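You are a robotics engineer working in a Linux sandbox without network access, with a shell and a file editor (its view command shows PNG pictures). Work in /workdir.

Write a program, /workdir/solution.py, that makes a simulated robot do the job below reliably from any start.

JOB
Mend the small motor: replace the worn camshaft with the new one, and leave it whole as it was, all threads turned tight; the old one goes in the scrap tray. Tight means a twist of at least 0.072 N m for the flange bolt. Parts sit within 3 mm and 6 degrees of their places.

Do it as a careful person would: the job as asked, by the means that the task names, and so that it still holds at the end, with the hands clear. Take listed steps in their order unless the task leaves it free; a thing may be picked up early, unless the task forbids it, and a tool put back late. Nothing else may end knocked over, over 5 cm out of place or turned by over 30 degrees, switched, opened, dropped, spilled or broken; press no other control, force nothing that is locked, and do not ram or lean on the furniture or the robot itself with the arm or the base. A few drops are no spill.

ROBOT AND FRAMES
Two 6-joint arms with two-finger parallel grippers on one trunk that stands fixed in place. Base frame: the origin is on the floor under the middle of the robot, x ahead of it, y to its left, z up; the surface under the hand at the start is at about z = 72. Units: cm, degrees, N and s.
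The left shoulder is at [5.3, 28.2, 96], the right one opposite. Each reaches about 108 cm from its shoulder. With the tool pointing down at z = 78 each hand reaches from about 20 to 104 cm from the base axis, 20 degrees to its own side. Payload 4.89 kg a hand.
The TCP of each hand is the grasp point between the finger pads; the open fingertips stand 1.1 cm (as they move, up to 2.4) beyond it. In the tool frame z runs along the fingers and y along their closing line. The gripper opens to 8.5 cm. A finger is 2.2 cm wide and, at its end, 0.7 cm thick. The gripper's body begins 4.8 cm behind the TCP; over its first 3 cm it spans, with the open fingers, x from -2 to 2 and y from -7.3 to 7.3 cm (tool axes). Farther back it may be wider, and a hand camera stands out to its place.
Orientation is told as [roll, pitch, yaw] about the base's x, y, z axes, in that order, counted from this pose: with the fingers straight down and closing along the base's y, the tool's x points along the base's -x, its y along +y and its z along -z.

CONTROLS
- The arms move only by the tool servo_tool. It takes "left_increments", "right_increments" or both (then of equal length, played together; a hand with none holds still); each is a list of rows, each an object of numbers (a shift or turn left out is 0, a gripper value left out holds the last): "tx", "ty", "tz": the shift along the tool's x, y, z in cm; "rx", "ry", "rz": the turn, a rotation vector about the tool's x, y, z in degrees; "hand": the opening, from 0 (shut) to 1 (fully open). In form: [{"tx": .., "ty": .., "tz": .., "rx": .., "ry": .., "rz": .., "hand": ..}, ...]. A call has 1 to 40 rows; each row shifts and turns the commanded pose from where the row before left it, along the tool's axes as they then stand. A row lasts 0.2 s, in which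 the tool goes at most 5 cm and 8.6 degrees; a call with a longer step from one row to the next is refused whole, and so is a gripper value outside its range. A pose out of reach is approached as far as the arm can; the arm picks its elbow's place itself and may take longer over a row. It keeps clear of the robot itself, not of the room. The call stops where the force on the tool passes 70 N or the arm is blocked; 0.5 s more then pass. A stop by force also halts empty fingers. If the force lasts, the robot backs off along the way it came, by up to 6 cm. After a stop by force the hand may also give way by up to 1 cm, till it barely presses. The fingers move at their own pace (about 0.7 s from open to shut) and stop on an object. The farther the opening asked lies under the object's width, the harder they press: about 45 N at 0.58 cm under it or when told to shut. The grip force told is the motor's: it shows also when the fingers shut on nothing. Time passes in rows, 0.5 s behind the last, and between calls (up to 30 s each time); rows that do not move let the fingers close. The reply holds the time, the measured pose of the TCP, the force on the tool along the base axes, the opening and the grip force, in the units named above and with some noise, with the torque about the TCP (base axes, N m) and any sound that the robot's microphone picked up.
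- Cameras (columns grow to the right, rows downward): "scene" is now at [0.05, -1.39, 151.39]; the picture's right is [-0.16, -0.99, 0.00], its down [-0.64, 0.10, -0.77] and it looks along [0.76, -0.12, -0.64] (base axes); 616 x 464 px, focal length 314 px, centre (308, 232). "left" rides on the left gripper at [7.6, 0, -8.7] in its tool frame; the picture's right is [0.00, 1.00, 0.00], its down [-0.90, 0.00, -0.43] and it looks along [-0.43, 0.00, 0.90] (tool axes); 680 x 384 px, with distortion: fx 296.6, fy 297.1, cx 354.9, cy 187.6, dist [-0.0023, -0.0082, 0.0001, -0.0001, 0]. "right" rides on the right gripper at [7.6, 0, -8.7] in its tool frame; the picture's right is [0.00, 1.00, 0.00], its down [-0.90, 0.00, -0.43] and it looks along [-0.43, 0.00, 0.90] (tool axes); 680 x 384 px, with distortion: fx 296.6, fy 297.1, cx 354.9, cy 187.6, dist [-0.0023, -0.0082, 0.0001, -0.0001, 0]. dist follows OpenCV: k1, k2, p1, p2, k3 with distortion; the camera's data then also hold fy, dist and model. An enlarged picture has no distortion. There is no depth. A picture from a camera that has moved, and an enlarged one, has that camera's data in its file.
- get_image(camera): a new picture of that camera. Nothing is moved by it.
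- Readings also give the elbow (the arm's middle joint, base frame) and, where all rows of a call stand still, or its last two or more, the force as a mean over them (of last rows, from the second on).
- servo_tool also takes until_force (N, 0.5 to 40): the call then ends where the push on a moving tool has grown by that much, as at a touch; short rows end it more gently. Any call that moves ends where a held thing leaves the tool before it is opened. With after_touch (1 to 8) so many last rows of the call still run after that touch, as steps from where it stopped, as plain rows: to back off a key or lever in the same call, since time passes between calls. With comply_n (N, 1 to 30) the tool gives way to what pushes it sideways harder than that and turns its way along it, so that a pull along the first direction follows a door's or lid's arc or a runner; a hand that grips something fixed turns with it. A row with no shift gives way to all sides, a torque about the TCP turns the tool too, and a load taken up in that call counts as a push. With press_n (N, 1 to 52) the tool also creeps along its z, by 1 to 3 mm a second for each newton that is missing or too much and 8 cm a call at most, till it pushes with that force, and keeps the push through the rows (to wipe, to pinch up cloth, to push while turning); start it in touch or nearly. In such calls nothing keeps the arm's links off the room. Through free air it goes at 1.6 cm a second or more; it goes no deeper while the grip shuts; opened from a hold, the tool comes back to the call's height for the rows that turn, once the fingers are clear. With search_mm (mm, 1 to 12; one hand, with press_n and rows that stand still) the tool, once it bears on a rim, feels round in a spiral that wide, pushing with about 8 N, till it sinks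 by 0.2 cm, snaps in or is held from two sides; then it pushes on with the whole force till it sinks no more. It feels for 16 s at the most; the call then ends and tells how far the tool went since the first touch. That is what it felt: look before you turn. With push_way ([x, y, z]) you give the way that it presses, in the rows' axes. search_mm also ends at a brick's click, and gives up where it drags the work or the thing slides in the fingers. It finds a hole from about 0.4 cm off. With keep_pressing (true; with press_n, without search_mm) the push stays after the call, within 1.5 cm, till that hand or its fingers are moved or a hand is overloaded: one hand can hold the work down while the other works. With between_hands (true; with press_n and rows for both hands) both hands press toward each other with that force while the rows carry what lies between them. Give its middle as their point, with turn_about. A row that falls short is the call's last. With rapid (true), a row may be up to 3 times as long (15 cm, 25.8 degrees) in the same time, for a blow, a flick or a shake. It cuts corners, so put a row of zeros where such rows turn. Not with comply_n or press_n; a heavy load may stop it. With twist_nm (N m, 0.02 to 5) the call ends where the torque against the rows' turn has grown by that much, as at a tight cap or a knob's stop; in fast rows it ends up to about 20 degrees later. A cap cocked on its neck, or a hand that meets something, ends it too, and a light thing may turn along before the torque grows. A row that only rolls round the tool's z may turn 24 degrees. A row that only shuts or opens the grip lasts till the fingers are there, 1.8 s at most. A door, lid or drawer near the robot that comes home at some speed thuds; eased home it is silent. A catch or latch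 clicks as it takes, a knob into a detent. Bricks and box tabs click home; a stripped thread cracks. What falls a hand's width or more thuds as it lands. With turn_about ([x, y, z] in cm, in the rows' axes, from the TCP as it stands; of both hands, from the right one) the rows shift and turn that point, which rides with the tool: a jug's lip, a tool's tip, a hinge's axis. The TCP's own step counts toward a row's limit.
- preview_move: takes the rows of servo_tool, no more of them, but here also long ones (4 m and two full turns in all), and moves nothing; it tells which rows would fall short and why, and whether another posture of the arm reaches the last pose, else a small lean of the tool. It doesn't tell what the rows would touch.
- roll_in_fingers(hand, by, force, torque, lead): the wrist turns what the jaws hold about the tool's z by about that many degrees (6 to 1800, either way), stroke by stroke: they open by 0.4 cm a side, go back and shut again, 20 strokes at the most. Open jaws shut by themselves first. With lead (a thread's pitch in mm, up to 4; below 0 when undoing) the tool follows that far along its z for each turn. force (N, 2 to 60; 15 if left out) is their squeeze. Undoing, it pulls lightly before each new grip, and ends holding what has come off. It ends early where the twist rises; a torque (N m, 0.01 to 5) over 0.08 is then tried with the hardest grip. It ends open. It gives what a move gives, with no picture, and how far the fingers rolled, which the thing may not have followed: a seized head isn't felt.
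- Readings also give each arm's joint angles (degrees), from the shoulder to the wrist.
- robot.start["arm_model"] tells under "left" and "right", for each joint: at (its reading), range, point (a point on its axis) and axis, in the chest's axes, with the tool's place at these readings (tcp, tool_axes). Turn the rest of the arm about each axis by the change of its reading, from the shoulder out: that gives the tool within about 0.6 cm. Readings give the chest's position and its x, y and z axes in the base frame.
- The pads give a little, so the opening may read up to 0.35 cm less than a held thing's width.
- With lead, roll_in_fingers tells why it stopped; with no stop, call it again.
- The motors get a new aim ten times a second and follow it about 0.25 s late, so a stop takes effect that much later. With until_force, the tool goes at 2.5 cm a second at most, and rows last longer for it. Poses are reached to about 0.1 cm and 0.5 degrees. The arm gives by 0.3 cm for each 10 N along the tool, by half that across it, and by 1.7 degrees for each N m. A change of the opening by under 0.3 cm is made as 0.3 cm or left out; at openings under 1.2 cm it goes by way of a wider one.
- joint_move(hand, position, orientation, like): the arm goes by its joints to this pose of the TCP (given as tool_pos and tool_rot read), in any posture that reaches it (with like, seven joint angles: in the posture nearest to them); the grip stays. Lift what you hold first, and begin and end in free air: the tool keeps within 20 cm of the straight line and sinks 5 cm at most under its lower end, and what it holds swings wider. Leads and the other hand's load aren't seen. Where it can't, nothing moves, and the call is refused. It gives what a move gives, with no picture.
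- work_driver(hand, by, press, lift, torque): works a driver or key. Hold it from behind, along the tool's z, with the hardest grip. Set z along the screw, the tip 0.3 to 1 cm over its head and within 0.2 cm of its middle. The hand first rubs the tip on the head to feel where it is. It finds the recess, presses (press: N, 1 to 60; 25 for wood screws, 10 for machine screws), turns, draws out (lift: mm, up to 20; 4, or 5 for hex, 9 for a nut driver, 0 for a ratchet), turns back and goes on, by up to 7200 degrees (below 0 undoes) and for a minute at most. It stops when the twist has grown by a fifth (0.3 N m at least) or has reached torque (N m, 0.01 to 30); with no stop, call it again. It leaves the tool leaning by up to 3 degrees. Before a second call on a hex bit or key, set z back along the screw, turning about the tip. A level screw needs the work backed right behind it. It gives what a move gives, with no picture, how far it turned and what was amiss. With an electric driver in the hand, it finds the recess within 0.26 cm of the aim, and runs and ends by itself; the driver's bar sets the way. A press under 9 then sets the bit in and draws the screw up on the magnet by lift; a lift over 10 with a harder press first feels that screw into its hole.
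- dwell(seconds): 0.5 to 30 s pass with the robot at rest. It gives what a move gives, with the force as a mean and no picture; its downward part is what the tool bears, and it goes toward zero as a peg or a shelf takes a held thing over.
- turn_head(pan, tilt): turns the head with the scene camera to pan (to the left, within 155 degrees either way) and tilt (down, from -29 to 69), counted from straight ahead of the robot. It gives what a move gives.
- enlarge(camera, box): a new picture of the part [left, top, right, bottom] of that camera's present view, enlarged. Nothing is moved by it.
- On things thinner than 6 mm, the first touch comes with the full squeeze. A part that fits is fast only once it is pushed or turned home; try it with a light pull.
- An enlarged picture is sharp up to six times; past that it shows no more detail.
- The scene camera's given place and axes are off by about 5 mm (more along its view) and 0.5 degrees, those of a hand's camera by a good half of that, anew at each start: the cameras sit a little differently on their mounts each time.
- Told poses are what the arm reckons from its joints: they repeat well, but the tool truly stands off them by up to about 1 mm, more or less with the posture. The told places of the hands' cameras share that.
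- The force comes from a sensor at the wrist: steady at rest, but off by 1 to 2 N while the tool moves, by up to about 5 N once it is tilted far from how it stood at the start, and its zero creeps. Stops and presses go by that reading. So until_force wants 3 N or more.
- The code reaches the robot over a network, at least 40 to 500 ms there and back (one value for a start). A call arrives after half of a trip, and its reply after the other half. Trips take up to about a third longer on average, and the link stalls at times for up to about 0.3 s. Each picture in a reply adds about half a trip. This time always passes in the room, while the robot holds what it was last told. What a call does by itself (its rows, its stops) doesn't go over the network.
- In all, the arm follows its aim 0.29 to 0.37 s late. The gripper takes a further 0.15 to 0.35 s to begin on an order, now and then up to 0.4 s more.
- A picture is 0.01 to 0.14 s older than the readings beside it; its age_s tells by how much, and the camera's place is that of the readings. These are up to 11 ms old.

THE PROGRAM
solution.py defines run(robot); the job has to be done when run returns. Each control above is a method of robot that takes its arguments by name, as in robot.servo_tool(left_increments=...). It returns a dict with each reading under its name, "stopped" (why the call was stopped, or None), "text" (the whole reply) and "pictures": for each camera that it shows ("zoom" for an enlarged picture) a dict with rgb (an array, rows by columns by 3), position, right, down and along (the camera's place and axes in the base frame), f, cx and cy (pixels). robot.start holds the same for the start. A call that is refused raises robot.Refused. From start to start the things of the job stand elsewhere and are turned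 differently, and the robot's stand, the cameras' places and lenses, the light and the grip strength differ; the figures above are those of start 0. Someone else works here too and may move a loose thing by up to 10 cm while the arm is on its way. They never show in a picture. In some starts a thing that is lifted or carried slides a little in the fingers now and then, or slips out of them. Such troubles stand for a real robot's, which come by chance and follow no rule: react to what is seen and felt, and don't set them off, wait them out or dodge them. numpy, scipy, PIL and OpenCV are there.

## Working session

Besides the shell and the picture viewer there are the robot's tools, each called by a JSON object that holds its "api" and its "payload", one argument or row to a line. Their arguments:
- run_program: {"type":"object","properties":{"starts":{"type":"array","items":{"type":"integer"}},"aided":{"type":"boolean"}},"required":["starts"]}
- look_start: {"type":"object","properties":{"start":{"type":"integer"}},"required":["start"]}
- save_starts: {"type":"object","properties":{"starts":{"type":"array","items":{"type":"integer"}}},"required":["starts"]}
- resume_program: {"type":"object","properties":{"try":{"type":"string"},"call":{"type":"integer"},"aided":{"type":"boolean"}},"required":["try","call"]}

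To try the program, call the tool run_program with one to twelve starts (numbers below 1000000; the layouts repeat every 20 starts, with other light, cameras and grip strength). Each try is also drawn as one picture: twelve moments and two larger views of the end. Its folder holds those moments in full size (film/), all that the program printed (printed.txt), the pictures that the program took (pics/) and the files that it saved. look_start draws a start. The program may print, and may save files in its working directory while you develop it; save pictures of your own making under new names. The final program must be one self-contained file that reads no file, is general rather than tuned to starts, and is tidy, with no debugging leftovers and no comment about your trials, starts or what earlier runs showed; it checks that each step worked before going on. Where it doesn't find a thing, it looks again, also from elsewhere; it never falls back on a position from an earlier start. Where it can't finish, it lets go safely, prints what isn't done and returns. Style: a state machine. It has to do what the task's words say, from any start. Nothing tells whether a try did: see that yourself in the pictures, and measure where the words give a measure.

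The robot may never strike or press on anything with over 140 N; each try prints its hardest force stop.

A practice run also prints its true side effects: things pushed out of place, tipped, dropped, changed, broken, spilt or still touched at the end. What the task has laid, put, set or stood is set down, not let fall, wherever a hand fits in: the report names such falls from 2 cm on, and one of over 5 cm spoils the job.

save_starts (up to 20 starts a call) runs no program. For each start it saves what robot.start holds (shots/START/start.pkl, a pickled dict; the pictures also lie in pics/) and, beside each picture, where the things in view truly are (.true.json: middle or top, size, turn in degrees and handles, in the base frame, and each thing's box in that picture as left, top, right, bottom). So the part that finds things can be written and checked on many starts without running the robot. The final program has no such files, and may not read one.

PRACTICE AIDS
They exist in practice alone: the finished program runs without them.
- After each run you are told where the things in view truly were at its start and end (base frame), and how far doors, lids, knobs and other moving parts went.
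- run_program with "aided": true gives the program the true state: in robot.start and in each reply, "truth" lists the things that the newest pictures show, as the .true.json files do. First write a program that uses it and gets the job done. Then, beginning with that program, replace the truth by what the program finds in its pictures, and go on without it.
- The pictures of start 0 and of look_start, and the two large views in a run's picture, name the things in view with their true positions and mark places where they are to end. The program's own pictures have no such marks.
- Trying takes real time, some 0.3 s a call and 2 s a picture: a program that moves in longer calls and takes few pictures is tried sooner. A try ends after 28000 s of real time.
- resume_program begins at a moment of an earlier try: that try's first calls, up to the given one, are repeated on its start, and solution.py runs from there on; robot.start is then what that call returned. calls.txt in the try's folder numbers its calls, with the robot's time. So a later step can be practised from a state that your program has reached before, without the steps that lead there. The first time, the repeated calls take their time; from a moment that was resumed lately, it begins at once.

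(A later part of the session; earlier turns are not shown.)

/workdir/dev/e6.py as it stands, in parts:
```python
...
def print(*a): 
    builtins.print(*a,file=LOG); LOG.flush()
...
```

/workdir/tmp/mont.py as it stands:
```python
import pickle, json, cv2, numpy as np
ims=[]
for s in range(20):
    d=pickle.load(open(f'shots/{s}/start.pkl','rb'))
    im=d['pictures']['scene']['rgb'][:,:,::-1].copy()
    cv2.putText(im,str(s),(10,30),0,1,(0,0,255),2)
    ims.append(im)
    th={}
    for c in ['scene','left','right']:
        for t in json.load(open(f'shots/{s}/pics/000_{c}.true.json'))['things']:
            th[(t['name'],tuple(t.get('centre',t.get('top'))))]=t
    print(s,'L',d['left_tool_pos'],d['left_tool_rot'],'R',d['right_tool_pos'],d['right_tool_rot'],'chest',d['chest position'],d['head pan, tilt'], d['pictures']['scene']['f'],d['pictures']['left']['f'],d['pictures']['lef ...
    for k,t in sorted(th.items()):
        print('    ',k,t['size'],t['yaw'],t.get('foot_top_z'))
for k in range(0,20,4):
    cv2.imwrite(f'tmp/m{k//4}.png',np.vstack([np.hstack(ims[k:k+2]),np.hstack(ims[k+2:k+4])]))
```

```bash
cd /workdir; for s in 5 6 8 10 15 19; do echo == $s; grep -B9 -A1 LOST runs/008_start$s/log.txt | cut -c1-165 | sed 's/lean.*F\[/F[/'; done
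```

```text
== 5
        new [79.1, 1.1, 82.9] inhand [-0.11, -0.03, 2.55] yaw 77.0 rel 161 tilt 0
[612.3|1358] released r tip[79.11 1.22 95.48] F[-0.8 -0.6 -0.5] T[0.1 -0.15 0.02] gap 2.57 gf 0.1
        new [79.1, 1.2, 82.9] inhand [0.01, -0.01, 12.58] yaw 77.0 rel 161 tilt 0
== collar on
    T thrust collar [64.1, -12.1, 72.3] [2.4, 2.4, 0.6] -166.0 0 [72.0, 72.6] 
[625.9|1370] gripped r tip[64.11 -12.06 72.11] F[-0.6 -0.3 -0.2] T[0.07 -0.1 0.04] gap 1.83 gf 0.1
        collar [61.5, -3.8, 72.3] inhand [2.65, 8.24, -0.18] yaw -175.0 rel -175 tilt 0
[628.6|1371] lift r tip[64.12 -12.03 93.17] F[-1.2 -0.3 -0.6] T[0.06 -0.19 0.01] gap 1.83 gf 0.0
        collar [61.5, -3.8, 72.3] inhand [2.66, 8.18, 20.88] yaw -175.0 rel -175 tilt 0
[628.6|1371] LOST r tip[64.12 -12.03 93.17] F[-1.2 -0.3 -0.6] T[0.06 -0.19 0.01] gap 1.83 gf 0.0
    T new camshaft [79.1, 1.2, 82.9] [6.5, 6.5, 9.6] 77.0 0 [78.1, 87.7] 
== 6
[140.7|369] regrip l tip[72.83 12.63 88.73] F[0.0 0.0 -0.3] T[0.0 0.0 0.0] gap 1.2 gf 52.0
        bolt [72.8, 12.6, 86.9] inhand [0.02, -0.04, 1.83] yaw 166.0 rel -180 tilt 0
[144.3|382] lift l tip[72.76 12.64 93.51] F[-0.2 -0.1 -0.7] T[0.01 -0.02 -0.01] gap 1.2 gf 51.5
        bolt [72.8, 12.7, 91.7] inhand [-0.02, 0.07, 1.81] yaw 166.0 rel -180 tilt 0
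[150.1|391] mid l tip[88.62 32.93 97.53] F[-0.5 -0.1 -0.6] T[-0.01 -0.07 0.01] gap 1.2 gf 52.1
        bolt [88.6, 33.0, 95.6] inhand [0.02, 0.06, 1.93] yaw -177.0 rel -180 tilt 0
[152.1|395] !! l tip[93.84 32.99 88.54] F[-0.2 -0.2 0.1] T[0.0 -0.05 0.0] gap 0.0 gf 42.1
       heard: thud | stopped in row 6 (left hand): the held thing left the tool; the commanded pose is now the measured one
[154.4|402] over l tip[97.49 32.99 82.1] F[0.2 0.2 -0.1] T[-0.03 0.03 0.02] gap 0.0 gf 41.5
[154.4|402] LOST l tip[97.49 32.99 82.1] F[0.2 0.2 -0.1] T[-0.03 0.03 0.02] gap 0.0 gf 41.5
    T new camshaft [75.5, -17.5, 78.7] [6.5, 6.5, 9.6] 10.0 0 [73.9, 83.5] 
== 8
[459.8|1130] gripped l tip[80.32 5.98 88.04] F[-0.8 -0.4 0.9] T[0.17 0.03 0.06] gap 4.8 gf 45.6
        cover [80.4, 5.0, 87.4] inhand [-0.07, -0.98, 0.64] yaw -90.0 rel -90 tilt 0
[465.4|1141] lift l tip[80.34 6.05 96.57] F[-0.1 0.5 -5.0] T[-0.04 -0.02 -0.04] gap 4.8 gf 45.3
        cover [80.4, 5.1, 95.9] inhand [-0.05, -0.95, 0.67] yaw -90.0 rel -90 tilt 0
[468.9|1146] !! l tip[82.0 28.56 96.54] F[-0.1 0.8 -0.1] T[-0.09 -0.03 -0.03] gap 3.72 gf 1.1
       heard: thud | stopped in row 13 (left hand): the held thing left the tool; the commanded pose is now the measured one
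[468.9|1146] carried l tip[82.0 28.56 96.54] F[-0.1 0.8 -0.1] T[-0.09 -0.03 -0.03] gap 3.72 gf 1.1
       heard: thud | stopped in row 13 (left hand): the held thing left the tool; the commanded pose is now the measured one
        cover [81.6, 27.9, 76.1] inhand [0.33, -0.55, 20.44] yaw -86.0 rel -86 tilt 0
[468.9|1146] LOST l tip[82.0 28.56 96.54] F[-0.1 0.8 -0.1] T[-0.09 -0.03 -0.03] gap 3.72 gf 1.1
       heard: thud | stopped in row 13 (left hand): the held thing left the tool; the commanded pose is now the measured one
== 10
        new [79.1, 1.2, 82.9] inhand [0.01, -0.01, 2.52] yaw 76.0 rel 160 tilt 0
[568.0|1239] released r tip[79.06 1.11 95.44] F[0.1 0.8 -0.6] T[-0.13 -0.01 -0.01] gap 2.55 gf 0.1
        new [79.1, 1.2, 82.9] inhand [0.13, 0.05, 12.54] yaw 76.0 rel 160 tilt 0
== collar on
    T thrust collar [64.1, -12.0, 72.3] [2.4, 2.4, 0.6] -166.0 0 [72.0, 72.6] 
[579.1|1248] gripped r tip[64.1 -11.99 72.11] F[0.3 0.5 -0.6] T[-0.07 0.03 0.01] gap 1.89 gf 0.0
        collar [64.6, -2.0, 72.3] inhand [-0.52, 9.99, -0.17] yaw -160.0 rel -160 tilt 0
[581.5|1250] lift r tip[64.09 -12.03 93.18] F[-0.1 0.2 -0.7] T[-0.04 -0.04 -0.03] gap 1.89 gf 0.1
        collar [64.6, -2.0, 72.3] inhand [-0.53, 9.99, 20.9] yaw -160.0 rel -160 tilt 0
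[581.5|1250] LOST r tip[64.09 -12.03 93.18] F[-0.1 0.2 -0.7] T[-0.04 -0.04 -0.03] gap 1.89 gf 0.1
    T new camshaft [79.1, 1.2, 82.9] [6.5, 6.5, 9.6] 76.0 0 [78.1, 87.7] 
== 15
[464.0|1227] lift l tip[80.27 6.04 96.6] F[0.6 0.0 -7.0] T[0.04 0.08 0.01] gap 4.81 gf 51.6
        cover [80.3, 5.0, 96.0] inhand [-0.03, -1.03, 0.6] yaw -90.0 rel -90 tilt 0
[467.6|1232] carried l tip[81.97 28.51 96.59] F[0.9 0.9 -6.9] T[-0.11 0.1 0.01] gap 4.81 gf 51.8
        cover [82.0, 27.5, 95.9] inhand [-0.03, -1.0, 0.69] yaw -90.0 rel -90 tilt 0
[470.1|1235] !! l tip[82.01 28.47 80.08] F[0.6 0.7 -1.2] T[-0.08 0.09 0.04] gap 1.72 gf 2.2
       heard: thud | stopped in row 10 (left hand): the held thing left the tool; the commanded pose is now the measured one
[470.1|1235] low l tip[82.01 28.47 80.08] F[0.6 0.7 -1.2] T[-0.08 0.09 0.04] gap 1.72 gf 2.2
       heard: thud | stopped in row 10 (left hand): the held thing left the tool; the commanded pose is now the measured one
        cover [82.0, 27.5, 76.1] inhand [0.02, -0.96, 3.98] yaw -90.0 rel -90 tilt 0
[470.1|1235] LOST l tip[82.01 28.47 80.08] F[0.6 0.7 -1.2] T[-0.08 0.09 0.04] gap 1.72 gf 2.2
       heard: thud | stopped in row 10 (left hand): the held thing left the tool; the commanded pose is now the measured one
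== 19
        new [79.1, 1.3, 82.9] inhand [0.12, -0.03, 2.5] yaw 76.0 rel 160 tilt 0
[572.5|1338] released r tip[79.11 1.18 95.42] F[0.4 0.0 0.0] T[-0.01 0.05 -0.01] gap 2.6 gf 0.1
        new [79.1, 1.2, 82.9] inhand [0.02, 0.02, 12.52] yaw 76.0 rel 160 tilt 1
== collar on
    T thrust collar [64.2, -12.0, 72.3] [2.4, 2.4, 0.6] -166.0 0 [72.0, 72.6] 
[583.8|1347] gripped r tip[64.18 -11.96 72.12] F[0.4 0.5 0.4] T[-0.08 0.05 0.02] gap 1.88 gf 0.0
        collar [54.7, -11.2, 72.3] inhand [9.49, 0.75, -0.19] yaw -173.0 rel -173 tilt 0
[586.3|1349] lift r tip[64.24 -11.96 93.16] F[0.2 -0.1 -0.3] T[0.0 0.02 -0.01] gap 1.88 gf 0.1
        collar [54.7, -11.2, 72.3] inhand [9.58, 0.67, 20.85] yaw -173.0 rel -173 tilt 0
[586.3|1349] LOST r tip[64.24 -11.96 93.16] F[0.2 -0.1 -0.3] T[0.0 0.02 -0.01] gap 1.88 gf 0.1
    T new camshaft [79.1, 1.2, 82.9] [6.5, 6.5, 9.6] 76.0 1 [78.1, 87.7] 
```

```bash
cd /workdir; cat > tmp/sl.py <<'EOF'
import re,sys,glob,numpy as np
for f in sorted(glob.glob(sys.argv[1]+'_start*/log.txt')):
    ls=open(f).read().split('\n'); sec='';prev=None;tag='';out=[]
    for l in ls:
        if l.startswith('=='): sec=l[3:]; prev=None
        m=re.match(r'\[(\S+)\|\d+\] (\S+) ',l)
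        if m: tag=m.group(2)
        if m and tag in('search','STOP','!!'): out.append(f'{sec}:{tag}')
        m=re.search(r'inhand \[(.*?)\] yaw \S+ rel (\S+) tilt (\S+)',l)
        if m and tag in('regrip','gripped','lift','mid','over','carried','low'):
            v=np.array(eval(m.group(1)))
            if prev is not None and (np.linalg.norm(v-prev)>0.22): out.append(f'{sec}:{tag} {np.round(v-prev,2).tolist()} tilt{m.group(3)} rel{m.group(2)}')
            prev=v
    print(f.split('/')[1], '; '.join(out))
EOF
python3 tmp/sl.py runs/008; grep -h "touch top" runs/008_start*/log.txt | awk '{print $4,$7}' | tr '\n' ' '; echo; awk '/== worn/{p=1} p' runs/008_start0/log.txt | grep -v "in [0-6] l\|86\.[3-8]\]" | cut -c1-150 | sed 's/T\[[^]]*\] gap/gap/; s/inhand.*yaw/yaw/' | grep -A2 " in l\| in r\|down\|open\|away\|more\|in [78]" | head -50; grep -h -A1 "more" runs/008_start*/log.txt | grep more | sed 's/.*T\[//' | awk '{print $3,$5,$7}' | paste - - - 
```

```text
008_start0 out B:search
008_start1 
008_start10 collar on:lift [-0.01, 0.0, 21.07] tilt0 rel-160
008_start14 out B:mid [-0.05, 0.01, 0.38] tilt5 rel-180
008_start15 out B:over [-0.05, 0.07, 0.26] tilt0 rel-180; cover:!!; cover:low [0.05, 0.04, 3.29] tilt0 rel-90
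008_start19 collar on:lift [0.09, -0.08, 21.04] tilt0 rel-173
008_start4 out A:over [-0.02, -0.01, 0.24] tilt0 rel-179
008_start5 collar on:lift [0.01, -0.06, 21.06] tilt0 rel-175
008_start6 out A:!!
008_start7 
008_start8 out B:over [0.05, -0.04, 0.25] tilt0 rel-180; cover:!!; cover:carried [0.38, 0.4, 19.77] tilt0 rel-86
008_start9 
r 92.02] l 91.96] r 92.01] l 92.03] r 91.95] l 91.97] r 91.95] l 91.99] r 91.9] l 92.0] r 91.98] l 91.98] r 91.96] l 92.01] r 92.03] l 92.05] r 92.03] l 91.97] r 91.98] l 92.0] r 91.99] l 92.0] r 92.03] l 91.97] 
[601.9|1239] down r tip[91.4 -25.92 78.43] lean[55.0 -0.4] y-90.0 F[1.5 -0.6 0.0] gap 1.4 gf 45.1
       stopped in row 18 (right hand): force
        worn [91.4, -23.9, 77.0] yaw -89.0 rel 1 tilt 55
[604.0|1243] open r tip[91.4 -25.93 78.43] lean[54.9 -0.4] y-90.0 F[1.3 -0.3 0.0] gap 3.47 gf 0.1
        worn [91.5, -23.1, 76.5] yaw -94.0 rel -4 tilt 63
[608.3|1246] away r tip[88.41 -29.17 88.68] lean[54.9 -0.4] y-90.0 F[1.5 0.0 -0.5] gap 3.47 gf 0.2
        worn [91.5, -23.1, 76.5] yaw -94.0 rel -4 tilt 63
== new
--
[653.6|1291] in r tip[79.09 1.17 85.31] lean[-0.2 0.1] y-84.1 F[0.1 -0.9 1.5] gap 1.4 gf 45.1
       stopped in row 15 (right hand): force
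        new [79.1, 1.2, 82.9] yaw 76.0 rel 160 tilt 0
[657.9|1296] released r tip[79.08 1.19 95.31] lean[-0.2 -0.0] y-84.1 F[0.2 -0.2 -0.3] gap 2.6 gf 0.0
--
[689.2|1331] in r tip[79.12 1.23 84.89] lean[-0.3 0.2] y76.0 F[-0.5 -0.4 1.2] gap 2.35 gf 25.9
       stopped in row 14 (right hand): force
        collar [79.1, 1.3, 85.0] yaw -91.0 rel -167 tilt 1
[693.0|1335] released r tip[79.11 1.24 94.9] lean[-0.3 0.2] y76.0 F[-0.7 0.3 0.0] gap 3.56 gf 0.0
--
[729.5|1378] in l tip[80.34 6.02 88.1] lean[0.1 0.2] y0.2 F[-1.4 -0.2 -1.4] gap 4.79 gf 44.6
       stopped in row 36 (left hand): force
        cover [80.4, 5.0, 87.4] yaw -90.0 rel -90 tilt 0
[733.3|1383] released l tip[80.2 6.01 96.09] lean[0.0 -0.3] y0.2 F[-1.0 -0.5 0.1] gap 8.51 gf 0.0
--
[765.6|1417] in l tip[88.02 1.77 88.79] lean[-1.8 -5.3] y-18.1 F[-0.8 -0.2 0.2] gap 1.2 gf 44.8
       stopped in row 16 (left hand): force
        bolt [88.0, 1.8, 86.9] yaw 162.0 rel -180 tilt 0
        bolt [88.0, 1.8, 86.2] yaw -108.0 rel 60 tilt 0
[839.7|1559] in 7 l tip[87.95 1.77 87.84] lean[-0.8 -2.6] y30.4 F[-0.9 -1.4 -0.2] gap 1.23 gf 44.6
       stopped in row 7 (left hand): the torque grew by the amount asked; the commanded pose is now the measured one
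        bolt [88.0, 1.8, 86.1] yaw 147.0 rel 117 tilt 0
[841.5|1564] more l tip[87.94 1.78 87.84] lean[-0.8 -2.4] y29.5 F[1.5 -2.2 -0.3] gap 1.23 gf 45.4
        bolt [88.0, 1.8, 86.1] yaw 148.0 rel 119 tilt 0
[843.3|1568] more l tip[87.93 1.77 87.84] lean[-0.8 -2.3] y27.7 F[0.1 -1.4 0.5] gap 1.2 gf 45.3
        bolt [88.0, 1.8, 86.1] yaw 148.0 rel 120 tilt 0
[845.1|1573] more l tip[87.93 1.76 87.84] lean[-0.9 -2.3] y25.9 F[2.1 -2.4 -0.3] gap 1.23 gf 44.9
        bolt [88.0, 1.8, 86.1] yaw 148.0 rel 122 tilt 0
0.03] 1.23 45.4	0.11] 1.2 45.3	0.17] 1.23 44.9
0.05] 1.2 46.9	0.07] 1.2 46.7	0.2] 1.23 47.1
0.01] 1.23 47.9	0.1] 1.21 48.2	0.18] 1.23 47.7
-0.04] 1.19 59.3	0.11] 1.19 59.7	0.21] 1.19 59.6
-0.02] 1.19 58.8	0.16] 1.19 59.1	0.24] 1.19 59.3
0.01] 1.22 49.4	0.1] 1.22 50.3	0.27] 1.22 49.6
```

```bash
cd /workdir && cat dev/lib1.py && cat dev/e6.py && cat dev/cam.py && cat dev/mont.py
```

```text
import json, pickle, time
import numpy as np, cv2
from scipy.spatial.transform import Rotation as Rot
DOWN = np.diag([-1.,1.,-1.]); UP=np.array([0,0,1.])
T0=time.time()
def rv(v): return Rot.from_rotvec(v,degrees=True).as_matrix()
def unit(v): return np.asarray(v,float)/np.linalg.norm(v)
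def H(cm): return [{'hand':cm/8.5}]
def spin(deg, dz=0, per=24):
    n=max(1,int(np.ceil(abs(deg)/per-1e-9)))
    return [dict(rz=float(-deg/n), tz=float(-dz/n))]*n
class Arm:
    def __init__(s, robot, side, st):
        s.robot, s.side, s.st = robot, side, st
        s.sg=1 if side=='left' else -1
        s.sh=np.array([6,42*s.sg,96.])
    @property
    def r(s): return s.st['r']
    @property
    def pos(s): return np.array(s.r[s.side+'_tool_pos'],float)
    @property
    def R(s): return Rot.from_euler('xyz', s.r[s.side+'_tool_rot'], degrees=True).as_matrix() @ DOWN
    @property
    def tip(s): return s.pos+2.4*s.R[:,2]
    @property
    def F(s): return np.array(s.r[s.side+'_force'],float)
    @property
    def T(s): return np.array(s.r[s.side+'_wrist_torque'],float)
    @property
    def gap(s): return s.r[s.side+'_finger_gap']
    @property
    def q(s): return s.r[s.side+'_joint angles']
    @property
    def wrist(s): return s.sg*s.q[6]
    @property
    def lean(s):
        z=-s.R[:,2]; c=np.cross(UP,z); n=np.linalg.norm(c)
        return c/max(n,1e-9)*np.degrees(np.arctan2(n,z[2]))
    @property
    def yaw(s):
        M=rv(-s.lean)@s.R@DOWN; y=np.degrees(np.arctan2(M[1,0],M[0,0])); g=s.sg*(s.q[6]-s.q[0])
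        return y+360*np.round((g-y)/360)
    def heading(s,P):
        d=np.array(P[:2])-s.sh[:2]
        return np.degrees(np.arctan2(d[1],d[0])+s.sg*np.arcsin(13.3/np.linalg.norm(d)))
    def leanv(s,P,deg):
        a=np.radians(s.heading(P)); return deg*np.array([np.sin(a),-np.cos(a),0])
    def need(s,P):
        for deg in np.arange(0,30,0.25):
            z=rv(s.leanv(P,deg))@UP; W=P+26.6*z; a=np.radians(s.heading(W)); u=np.array([np.cos(a),np.sin(a),0]); n=np.cross(UP,u)
            E=W-10*unit(np.cross(n,z))-s.sh
            if np.hypot(E@u,E[2])<81.3: return deg
    def show(s, tag=''):
        r=s.r; k=s.side
        print(f"[{r['clock']}|{time.time()-T0:.0f}] {tag} {k[0]} tip{np.round(s.tip-s.st.get('o',0),2).tolist()} lean{np.round(s.lean[:2],1).tolist()} y{s.yaw:.1f} F{r[k+'_force']} T{r[k+'_wrist_torque']} gap {r[k+'_finger_gap']} gf {r[k+'_grasp_force']}".replace(', ',' '))
        extra=[l for l in r['text'].split('\n') if not l.startswith(('left_','right_','clock','chest','head pan','left joints','right joints'))]
        if extra: print('      ', ' | '.join(extra).replace("; the commanded pose now lies on the row's line, as far along as the tool got",'').replace('the force on the tool changed by as much as was asked','force'))
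    def rows(s, rows, **kw):
        s.st['r'] = s.robot.servo_tool(**{s.side+'_increments': rows}, **kw)
        if 'out of reach' in s.r['text'] or 'sound' in s.r['text'] or 'heard' in s.r['text']: s.show('!!')
        return s.r
    def plan(s, tip, yaw=None, lean=None, hand=None, step=3.0, astep=6.0, ease=True):
        a=np.r_[s.tip,s.lean,s.yaw]
        b=np.r_[tip, s.lean if lean is None else lean*np.ones(3), s.yaw if yaw is None else yaw]
        n=int(max(1,np.ceil(np.linalg.norm((b-a)[:3])/step),np.ceil(np.linalg.norm((b-a)[3:])/astep)))
        w=np.ones(n)
        if ease and n>1: w=np.r_[0.3,0.7,np.ones(n-1),0.6,0.25]
        p,R=s.pos,s.R; out=[]
        for t in np.cumsum(w)/w.sum():
            c=a+(b-a)*t; R2=rv(c[3:6])@rv([0,0,c[6]])@DOWN; p2=c[:3]-2.4*R2[:,2]
            row=dict(zip(('tx','ty','tz','rx','ry','rz'),map(float,np.r_[R.T@(p2-p),Rot.from_matrix(R.T@R2).as_rotvec(degrees=True)])))
            if hand is not None: row['hand']=hand/8.5
            out.append(row); p,R=p2,R2
        return out
    def go(s, tip, yaw=None, lean=None, hand=None, step=3.5, astep=8.0, **kw):
        rows=s.plan(np.array(tip,float),yaw,lean,hand,step,astep,ease='until_force' not in kw)
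        for i in range(0,len(rows),40):
            s.rows(rows[i:i+40], **kw)
            if s.r['stopped']: break
        return s.r
    def rel(s, d, **kw): return s.go(s.tip+np.array(d,float), **kw)
    def fine(s, tip, yaw=None, lean=None, **kw):
        s.go(tip,yaw,lean,**kw)
        for k in range(2):
            if np.linalg.norm(s.tip-tip)>0.05: s.go(tip,yaw,lean)
    def grip(s, cm): return s.rows(H(cm))
    def call(s, name, **kw):
        s.st['r']=getattr(s.robot,name)(**kw); return s.r
def multi(d,**kw):
    n=max(len(v) for v in d.values()); a=list(d)[0]
    a.st['r']=a.robot.servo_tool(**{k.side+'_increments':v+[{}]*(n-len(v)) for k,v in d.items()},**kw)
    return a.r
def arms(robot):
    st={'r':robot.start}
    return Arm(robot,'left',st), Arm(robot,'right',st)
OO=np.zeros(3)
def truth(r, names=None):
    for t in r.get('truth') or []:
        if names is None or any(n in t['name'] for n in names): print('    T', t['name'], np.round(t.get('centre',t.get('top'))-OO,2).tolist(), t['size'], t['yaw'], t.get('tilt'), t.get('foot_top_z'), t.get('handles',''))
def origin(robot,a):
    r=robot.get_image(camera='scene'); robot_scene.append(r['pictures']['scene'])
    t=[t for t in r['truth']+robot.start['truth'] if t['name']=='scrap tray' and 'top' in t][0]
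    OO[:]=[5*round((t['top'][0]-91.5)/5),5*round((t['top'][1]+23.2)/5),0]; a.st['o']=OO
    return OO
robot_scene=[]
BOLT={'A':(72.8,12.65),'B':(76.53,-4.1),'C':(88.0,1.78),'D':(86.1,14.07)}
def zoomat(robot, cam, pic, P, w):
    d=np.array(P)-pic['position']; z=d@pic['along']
    u=pic['cx']+pic['f']*(d@pic['right'])/z; v=pic['cy']+pic['f']*(d@pic['down'])/z
    Hh,W=pic['rgb'].shape[:2]; h=w*Hh/W
    u=np.clip(u,w/2,W-w/2); v=np.clip(v,h/2,Hh-h/2)
    return robot.enlarge(camera=cam,box=[int(u-w/2),int(v-h/2),int(u+w/2),int(v+h/2)])
def scene(robot,P,w=100): return zoomat(robot,'scene',robot_scene[0],P,w)
def hz(a,P,w):
    R=a.R; pic=dict(position=a.pos+R@[7.6,0,-8.7],right=R@[0,1,0],down=R@[-0.9025,0,-0.4307],along=R@[-0.4307,0,0.9025],f=296.6,cx=354.9,cy=187.6,rgb=np.zeros((384,680)))
    return zoomat(a.robot,a.side,pic,P,w)
def near(a): return a.robot.enlarge(camera=a.side, box=[245,130,465,280])
def tb(r,P):
    for t in r.get('truth') or []:
        if 'bolt' in t['name'] and np.linalg.norm(np.array(t['centre'][:2])-P[:2])<2: print('       bolt',np.round(t['centre']-OO,2).tolist(),t['yaw'],t['tilt'],t['foot_top_z'])
def layout(robot): return int(np.argmin(np.linalg.norm(np.array(STARTS)-robot.start['head pan, tilt'],axis=1)))
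STARTS= [[-9.2, 40.1], [1.0, 43.8], [8.2, 34.2], [-7.0, 42.8], [1.0, 43.5], [-6.4, 42.4], [-1.5, 42.7], [7.6, 33.3], [-7.1, 43.3], [-0.4, 43.2], [10.8, 35.2], [2.7, 45.3], [-8.1, 42.3], [-5.5, 40.7], [-6.2, 34.3], [-5.9, 42.6], [-4.8, 42.8], [-2.9, 42.8], [-3.6, 44.0], [0.9, 35.0]]
import builtins, traceback
LOG=None
def print(*a): 
    builtins.print(*a,file=LOG); LOG.flush()
def tn(a,name):
    for t in a.r.get('truth') or []:
        if name in t['name'] and 'centre' in t and (name!='bolt' or np.linalg.norm(t['centre']-a.tip)<4):
            print('       ',name,np.round(t['centre']-OO,2).tolist(),'inhand',np.round(a.R.T@(t['centre']-a.tip),2).tolist(),'yaw',t['yaw'],'rel',round((t['yaw']-a.yaw+180)%360-180),'tilt',t['tilt'])
def S(a,tag,name=None):
    a.show(tag)
    if name: tn(a,name)
class Lost(Exception): pass
def held(a,w):
    if abs(a.gap-w)>0.25 or a.r[a.side+'_grasp_force']<5:
        a.show('LOST'); a.call('dwell',seconds=2); truth(a.robot.get_image(camera=a.side),['bolt','cam','collar','cover']); truth(scene(a.robot,OO+[82,5,78],260),['bolt','cam','collar','cover']); raise Lost()
def auto(a,P,yaw=None,**kw):
    P=np.array(P,float); a.go(P,yaw,a.leanv(P,a.need(P)),**kw)
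    if a.r['stopped']: a.show('STOP')
def calib(a,o):
    for yaw in (0,110,-110):
        if yaw: a.rows(spin(yaw-a.wrist)+[{}]*2)
        else: auto(a,o+[80.3,6,97],a.heading(o+[80.3,6,97]),hand=8.5); a.rows([{}])
        a.show('calib'); a.robot.get_image(camera=a.side)
    a.rows(spin(-a.wrist)); a.go(o+[80.3,6,92.8],hand=0); a.rel([0,0,-1.5],step=0.1,until_force=3); a.show('touch top'); a.rel([0,0,6],hand=2.2)
def unscrew(a,P):
    auto(a,P+[-2,0,9],-30,hand=2.4)
    ln=a.leanv(P,a.need(P+[0,0,1.2]))
    auto(a,P+[0,0,2],-30); near(a)
    a.fine(P,-30,ln); S(a,'at','bolt')
    a.rows(spin(-60*np.floor((a.wrist+170)/60)))
    a.rows(H(0)+spin(150-a.wrist,(150-a.wrist)/360*0.125))
    for k in range(12):
        if k>6:
            a.rows([{'tz':-0.3}]); a.show('pull %d'%k); free=a.F[2]>-2.5
            a.rows([{'tz':0.3}])
            if free: break
        a.rows(H(2.0)+spin(-300)+H(0.6)+spin(300,0.104))
    a.rows(H(2.0)+spin(-180)+H(0.6)+spin(180-a.wrist)); S(a,'free','bolt')
def insert(a,z,name,mm=4,f=5):
    a.go([*a.tip[:2],z-0.5],step=0.3,until_force=f); S(a,'in',name)
    if a.tip[2]>z+1.0:
        a.rows([{}]*3,press_n=8,search_mm=mm); S(a,'search',name)
        a.go([*a.tip[:2],z-0.5],step=0.3,until_force=f); S(a,'in',name)
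def screw(a):
    for k in range(11):
        a.rows(H(2.0)+spin(60*np.floor((170-a.wrist)/60))+H(0))
        a.rows(spin(-150-a.wrist,(-150-a.wrist)/360*0.125),twist_nm=0.14); S(a,'in %d'%k,'bolt')
        if a.r['stopped']: break
    for k in range(3):
        a.rows([{'rz':2},{},{},{}]); S(a,'more','bolt')
    a.grip(2.2)
def job(robot):
    L,R=arms(robot); o=origin(robot,L); scene(robot,o+[84,3,78],250); scene(robot,o+[80,5,86],100)
    B={k:np.array([*v,88.0])+o for k,v in BOLT.items()}
    RK={k:o+[97.5,33.0-4.167*i,76.9] for i,k in enumerate('ADCB')}
    L.go(o+[70,32,102]); calib(R,o); R.go(o+[76,-20,98],0,0,hand=8.5); robot.get_image(camera='right'); R.go(o+[66,-30,100]); calib(L,o)
    deg={k:max(L.need(B[k]+[0,0,5.5]),L.need(RK[k]+[0,0,5.2])) for k in B}
    for k in 'ADCB':
        P=B[k]; Q=RK[k]; print('== out',k)
        unscrew(L,P)
        L.grip(2.0); L.fine(np.r_[P[:2],88.7],None,L.leanv(P,deg[k])); L.grip(0); S(L,'regrip','bolt'); near(L)
        L.go(P+[0,0,5.5],step=0.5,until_force=8); S(L,'lift','bolt'); held(L,1.2); near(L)
        auto(L,P+[-1,0,9.5]); held(L,1.2)
        M=np.r_[Q[:2]-[9,0],97.5]; auto(L,M,L.heading(M)); S(L,'mid','bolt'); held(L,1.2)
        L.fine(Q+[0,0,5.2],L.heading(Q),L.leanv(Q,deg[k])); S(L,'over','bolt'); held(L,1.2); near(L); robot.get_image(camera='left')
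        insert(L,78.2,'bolt')
        L.grip(2.2); L.rel([0,0,3]); auto(L,M)
    print('== cover')
    P=o+[80.3,6.0,87.9]; K=o+[82,28.5,76.6]
    L.go(P+[0,0,8],0,0,hand=8.5); robot.get_image(camera='left')
    L.fine(P+[0,0,0.15],0,0,hand=6); L.grip(0); S(L,'gripped','cover'); robot.get_image(camera='left'); zc=L.tip[2]
    L.rel([0,0,8.5],step=0.4,until_force=14); S(L,'lift','cover'); held(L,4.8); robot.get_image(camera='left')
    L.go([*K[:2],L.tip[2]],step=2.5); S(L,'carried','cover'); held(L,4.8)
    L.go(K+[0,0,2],step=2.5); S(L,'low','cover'); held(L,4.8)
    L.rel([0,0,-4],step=0.25,until_force=8); S(L,'down','cover'); L.grip(6); L.rel([0,0,8],hand=8.5); robot.get_image(camera='left'); L.rel([0,0,13]); L.go(P+[0,0,8]); robot.get_image(camera='left'); L.go(o+[70,32,100])
    print('== collar'); scene(robot,o+[80,4,85],80)
    C=o+[79.1,1.2,84.8]; G=o+[64,-12,72.1]
    auto(R,C+[0,0,11],0); robot.get_image(camera='right'); hz(R,C+[0,2,0],200)
    R.fine(C+[0,0,4],76,0,hand=3.6); near(R); robot.get_image(camera='right')
    R.fine(C,76,0); R.grip(1.9); S(R,'gripped','collar'); near(R)
    R.rel([0,0,4],step=0.4,until_force=8); S(R,'lift','collar'); held(R,2.4); near(R)
    R.rel([0,0,4]); R.go([*G[:2],R.tip[2]],0); S(R,'carried','collar'); held(R,2.4); R.go(G+[0,0,1]); held(R,2.4)
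    R.rel([0,0,-2],step=0.15,until_force=3); S(R,'down','collar'); R.grip(3.6); R.rel([0,0,4]); near(R); R.rel([0,0,18])
    print('== worn')
    R.go(C+[0,0,9],76,0,hand=2.6); R.fine(C+[0,0,4]); near(R); R.fine(C+[0,0,0.6]); R.grip(0); S(R,'gripped','worn')
    R.rel([0,0,9],step=0.4,until_force=12); R.call('dwell',seconds=0.5); S(R,'lift','worn'); held(R,1.2); robot.get_image(camera='right'); scene(robot,o+[80,4,88],80)
    T=o+[91.5,-26,80]
    auto(R,o+[84,-22,95],0); S(R,'carried','worn'); held(R,1.2)
    R.go(T+[-2,0,10],-90,np.array([55,0,0])); S(R,'tilted','worn'); held(R,1.2); R.go(T+[0,0,1.5])
    R.rel([0,0,-4],step=0.2,until_force=3); S(R,'down','worn'); robot.get_image(camera='scene'); R.grip(3.5); S(R,'open','worn')
    R.go(R.tip-R.R[:,2]*4); R.rel([-3,0,8]); S(R,'away','worn'); auto(R,o+[86,-22,92],0,hand=8.5); robot.get_image(camera='right'); scene(robot,o+[88,-22,76],110)
    auto(R,C+[3,0,11],0); hz(R,C+[0,1,-3],200)
    print('== new')
    N=o+[75.5,-17.5,81.2]
    auto(R,N+[0,0,14],-60); R.fine(N+[0,0,4],-150,0,hand=2.6); robot.get_image(camera='right'); near(R)
    R.fine(N); R.grip(0); S(R,'gripped','new'); near(R)
    R.rel([0,0,4],step=0.4,until_force=12); S(R,'lift','new'); held(R,1.2); R.rel([0,0,9.5]); held(R,1.2)
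    R.fine(C+[0,0,9.9],-84,0); S(R,'over','new'); held(R,1.2); near(R); robot.get_image(camera='right'); scene(robot,o+[80,4,88],80)
    R.fine(C+[0,0,4.5]); insert(R,85.4,'new'); near(R); R.grip(2.6); R.rel([0,0,10]); S(R,'released','new')
    auto(R,C+[0,0,11],0,hand=8.5); hz(R,C+[0,2,0],200)
    print('== collar on')
    R.go(G+[0,0,22],0,0); r=robot.get_image(camera='right'); truth(r,['collar'])
    G=np.r_[[t for t in r['truth'] if 'collar' in t['name']][0]['centre'][:2],72.12]
    R.go(G+[0,0,3],0,hand=3.6); near(R); R.fine(G); R.grip(1.9); S(R,'gripped','collar')
    R.rel([0,0,21]); S(R,'lift','collar'); held(R,2.4); R.go(C+[0,0,8],76); held(R,2.4); R.fine(C+[0,0,3.5]); S(R,'over','collar'); held(R,2.4); near(R)
    insert(R,84.8,'collar',3,4); R.grip(3.6); R.rel([0,0,10]); S(R,'released','collar'); tn(R,'new')
    auto(R,C+[0,0,11],0,hand=8.5); hz(R,C+[0,2,0],200); R.go(o+[66,-30,100])
    print('== cover on')
    L.go(K+[0,0,20],0,0); L.go(K+[0,0,8]); r=robot.get_image(camera='left'); truth(r,['cover'])
    K=np.r_[np.array([t for t in r['truth'] if 'cover' in t['name']][0]['centre'][:2])+[-0.1,1.0],76.6]
    L.fine(K+[0,0,0.15],0,0,hand=6); L.grip(0); S(L,'gripped','cover')
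    L.rel([0,0,19.6],step=2.5); S(L,'lift','cover'); held(L,4.8)
    L.fine(P+[0,0,8.4],0,0,step=2.5); S(L,'over','cover'); held(L,4.8); robot.get_image(camera='left')
    L.go(P-[0,0,0.5],step=0.25,until_force=8); S(L,'in','cover')
    if L.tip[2]>zc+0.15:
        L.rows([{}]*3,press_n=10,search_mm=3); S(L,'search','cover')
        L.go([*L.tip[:2],87.4],step=0.25,until_force=8); S(L,'in','cover')
    L.grip(6); L.rel([0,0,8],hand=8.5); S(L,'released','cover'); robot.get_image(camera='left'); scene(robot,o+[80,5,86],100)
    for k in 'CABD':
        P=B[k]; Q=RK[k]; print('== in',k)
        M=np.r_[Q[:2]-[9,0],97.5]; auto(L,M,L.heading(M),hand=2.4)
        L.fine(Q+[0,0,3.3],L.heading(Q),L.leanv(Q,deg[k])); near(L); S(L,'above','bolt')
        L.fine(Q+[0,0,1.3]); L.grip(0); S(L,'gripped','bolt')
        L.go(Q+[0,0,5.2],step=0.5,until_force=8); S(L,'lift','bolt'); held(L,1.2)
        auto(L,M); held(L,1.2); auto(L,P+[-1,0,9.5],L.heading(P)); held(L,1.2)
        L.fine(P+[0,0,4.8],L.heading(P),L.leanv(P,deg[k])); S(L,'over','bolt'); held(L,1.2); near(L)
        insert(L,88.75,'bolt')
        L.grip(2.0); L.fine(P+[0,0,0.75],None,L.leanv(P,L.need(P+[0,0,1.2])))
        screw(L); L.rows(spin(-L.wrist,1.5)); near(L); auto(L,P+[-2,0,9.5])
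    L.go(o+[70,32,102],0,0); truth(scene(robot,o+[80,5,86],100),['bolt','cover'])
def run(robot):
    global LOG
    LOG=open('log.txt','w')
    try: job(robot)
    except Lost: builtins.print('lost')
    except Exception: builtins.print(traceback.format_exc()[-500:])
import json, cv2, numpy as np
def load(path):
    p=json.load(open(path.replace('.png','')+'.json'))
    for k in ('position','right','down','along'): p[k]=np.array(p[k],float)
    p['rgb']=cv2.imread(path.replace('.png','')+'.png')[:,:,::-1].copy()
    return p
def ray(p,u,v):
    d=p['along']+p['right']*(u-p['cx'])/p['f']+p['down']*(v-p['cy'])/p.get('fy',p['f'])
    return d/np.linalg.norm(d)
def onz(p,u,v,z):
    d=ray(p,u,v); return p['position']+d*(z-p['position'][2])/d[2]
def tri(obs):
    A=np.zeros((3,3)); b=np.zeros(3)
    for p,u,v in obs:
        d=ray(p,u,v); M=np.eye(3)-np.outer(d,d); A+=M; b+=M@p['position']
    return np.linalg.solve(A,b)
def proj(p,P):
    d=np.asarray(P,float)-p['position']; z=d@p['along']; x=d@p['right']/z; y=d@p['down']/z
    if p.get('dist') is not None:
        k1,k2,p1,p2,k3=p['dist']; r2=x*x+y*y; s=1+k1*r2+k2*r2*r2+k3*r2**3
        x,y=x*s+2*p1*x*y+p2*(r2+2*x*x), y*s+p1*(r2+2*y*y)+2*p2*x*y
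    return np.stack([p['cx']+p['f']*x,p['cy']+p.get('fy',p['f'])*y],-1)
def rect(p,c,z,half,res=0.03,grid=1):
    # top view: x up, y left
    n=int(2*half/res); t=(np.arange(n)-(n-1)/2)*res
    X,Y=np.meshgrid(c[0]-t,c[1]-t,indexing='ij')
    uv=proj(p,np.stack([X,Y,np.full_like(X,z)],-1)).astype(np.float32)-0.5
    im=cv2.remap(p['rgb'],uv[...,0],uv[...,1],cv2.INTER_CUBIC)[:,:,::-1].copy()
    if grid:
        for x in np.arange(np.ceil((c[0]-half)/grid)*grid,c[0]+half,grid):
            i=int(round((c[0]-x)/res+(n-1)/2)); cv2.putText(im,'%g'%round(x,2),(0,i+4),0,0.35,(255,0,0),1)
            for y in np.arange(np.ceil((c[1]-half)/grid)*grid,c[1]+half,grid):
                j=int(round((c[1]-y)/res+(n-1)/2)); cv2.circle(im,(j,i),1,(255,0,0),-1); cv2.putText(im,'%g'%round(y,2),(j-8,10),0,0.35,(255,0,0),1)
    return im
import sys, cv2, numpy as np, os
# usage: mont.py out cols scale files...
out, cols, sc = sys.argv[1], int(sys.argv[2]), float(sys.argv[3])
ims=[]
for f in sys.argv[4:]:
    im=cv2.imread(f)
    if sc!=1: im=cv2.resize(im,None,fx=sc,fy=sc,interpolation=cv2.INTER_AREA if sc<1 else cv2.INTER_CUBIC)
    p=f.split('/')
    cv2.putText(im,(p[1] if len(p)>2 else '')+' '+p[-1][:-4],(3,12),0,0.4,(0,0,255),1)
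    ims.append(im)
h=max(i.shape[0] for i in ims); w=max(i.shape[1] for i in ims)
rows=(len(ims)+cols-1)//cols
M=np.zeros((rows*h,cols*w,3),np.uint8)
for k,i in enumerate(ims):
    M[k//cols*h:k//cols*h+i.shape[0],k%cols*w:k%cols*w+i.shape[1]]=i
cv2.imwrite(out,M)
```

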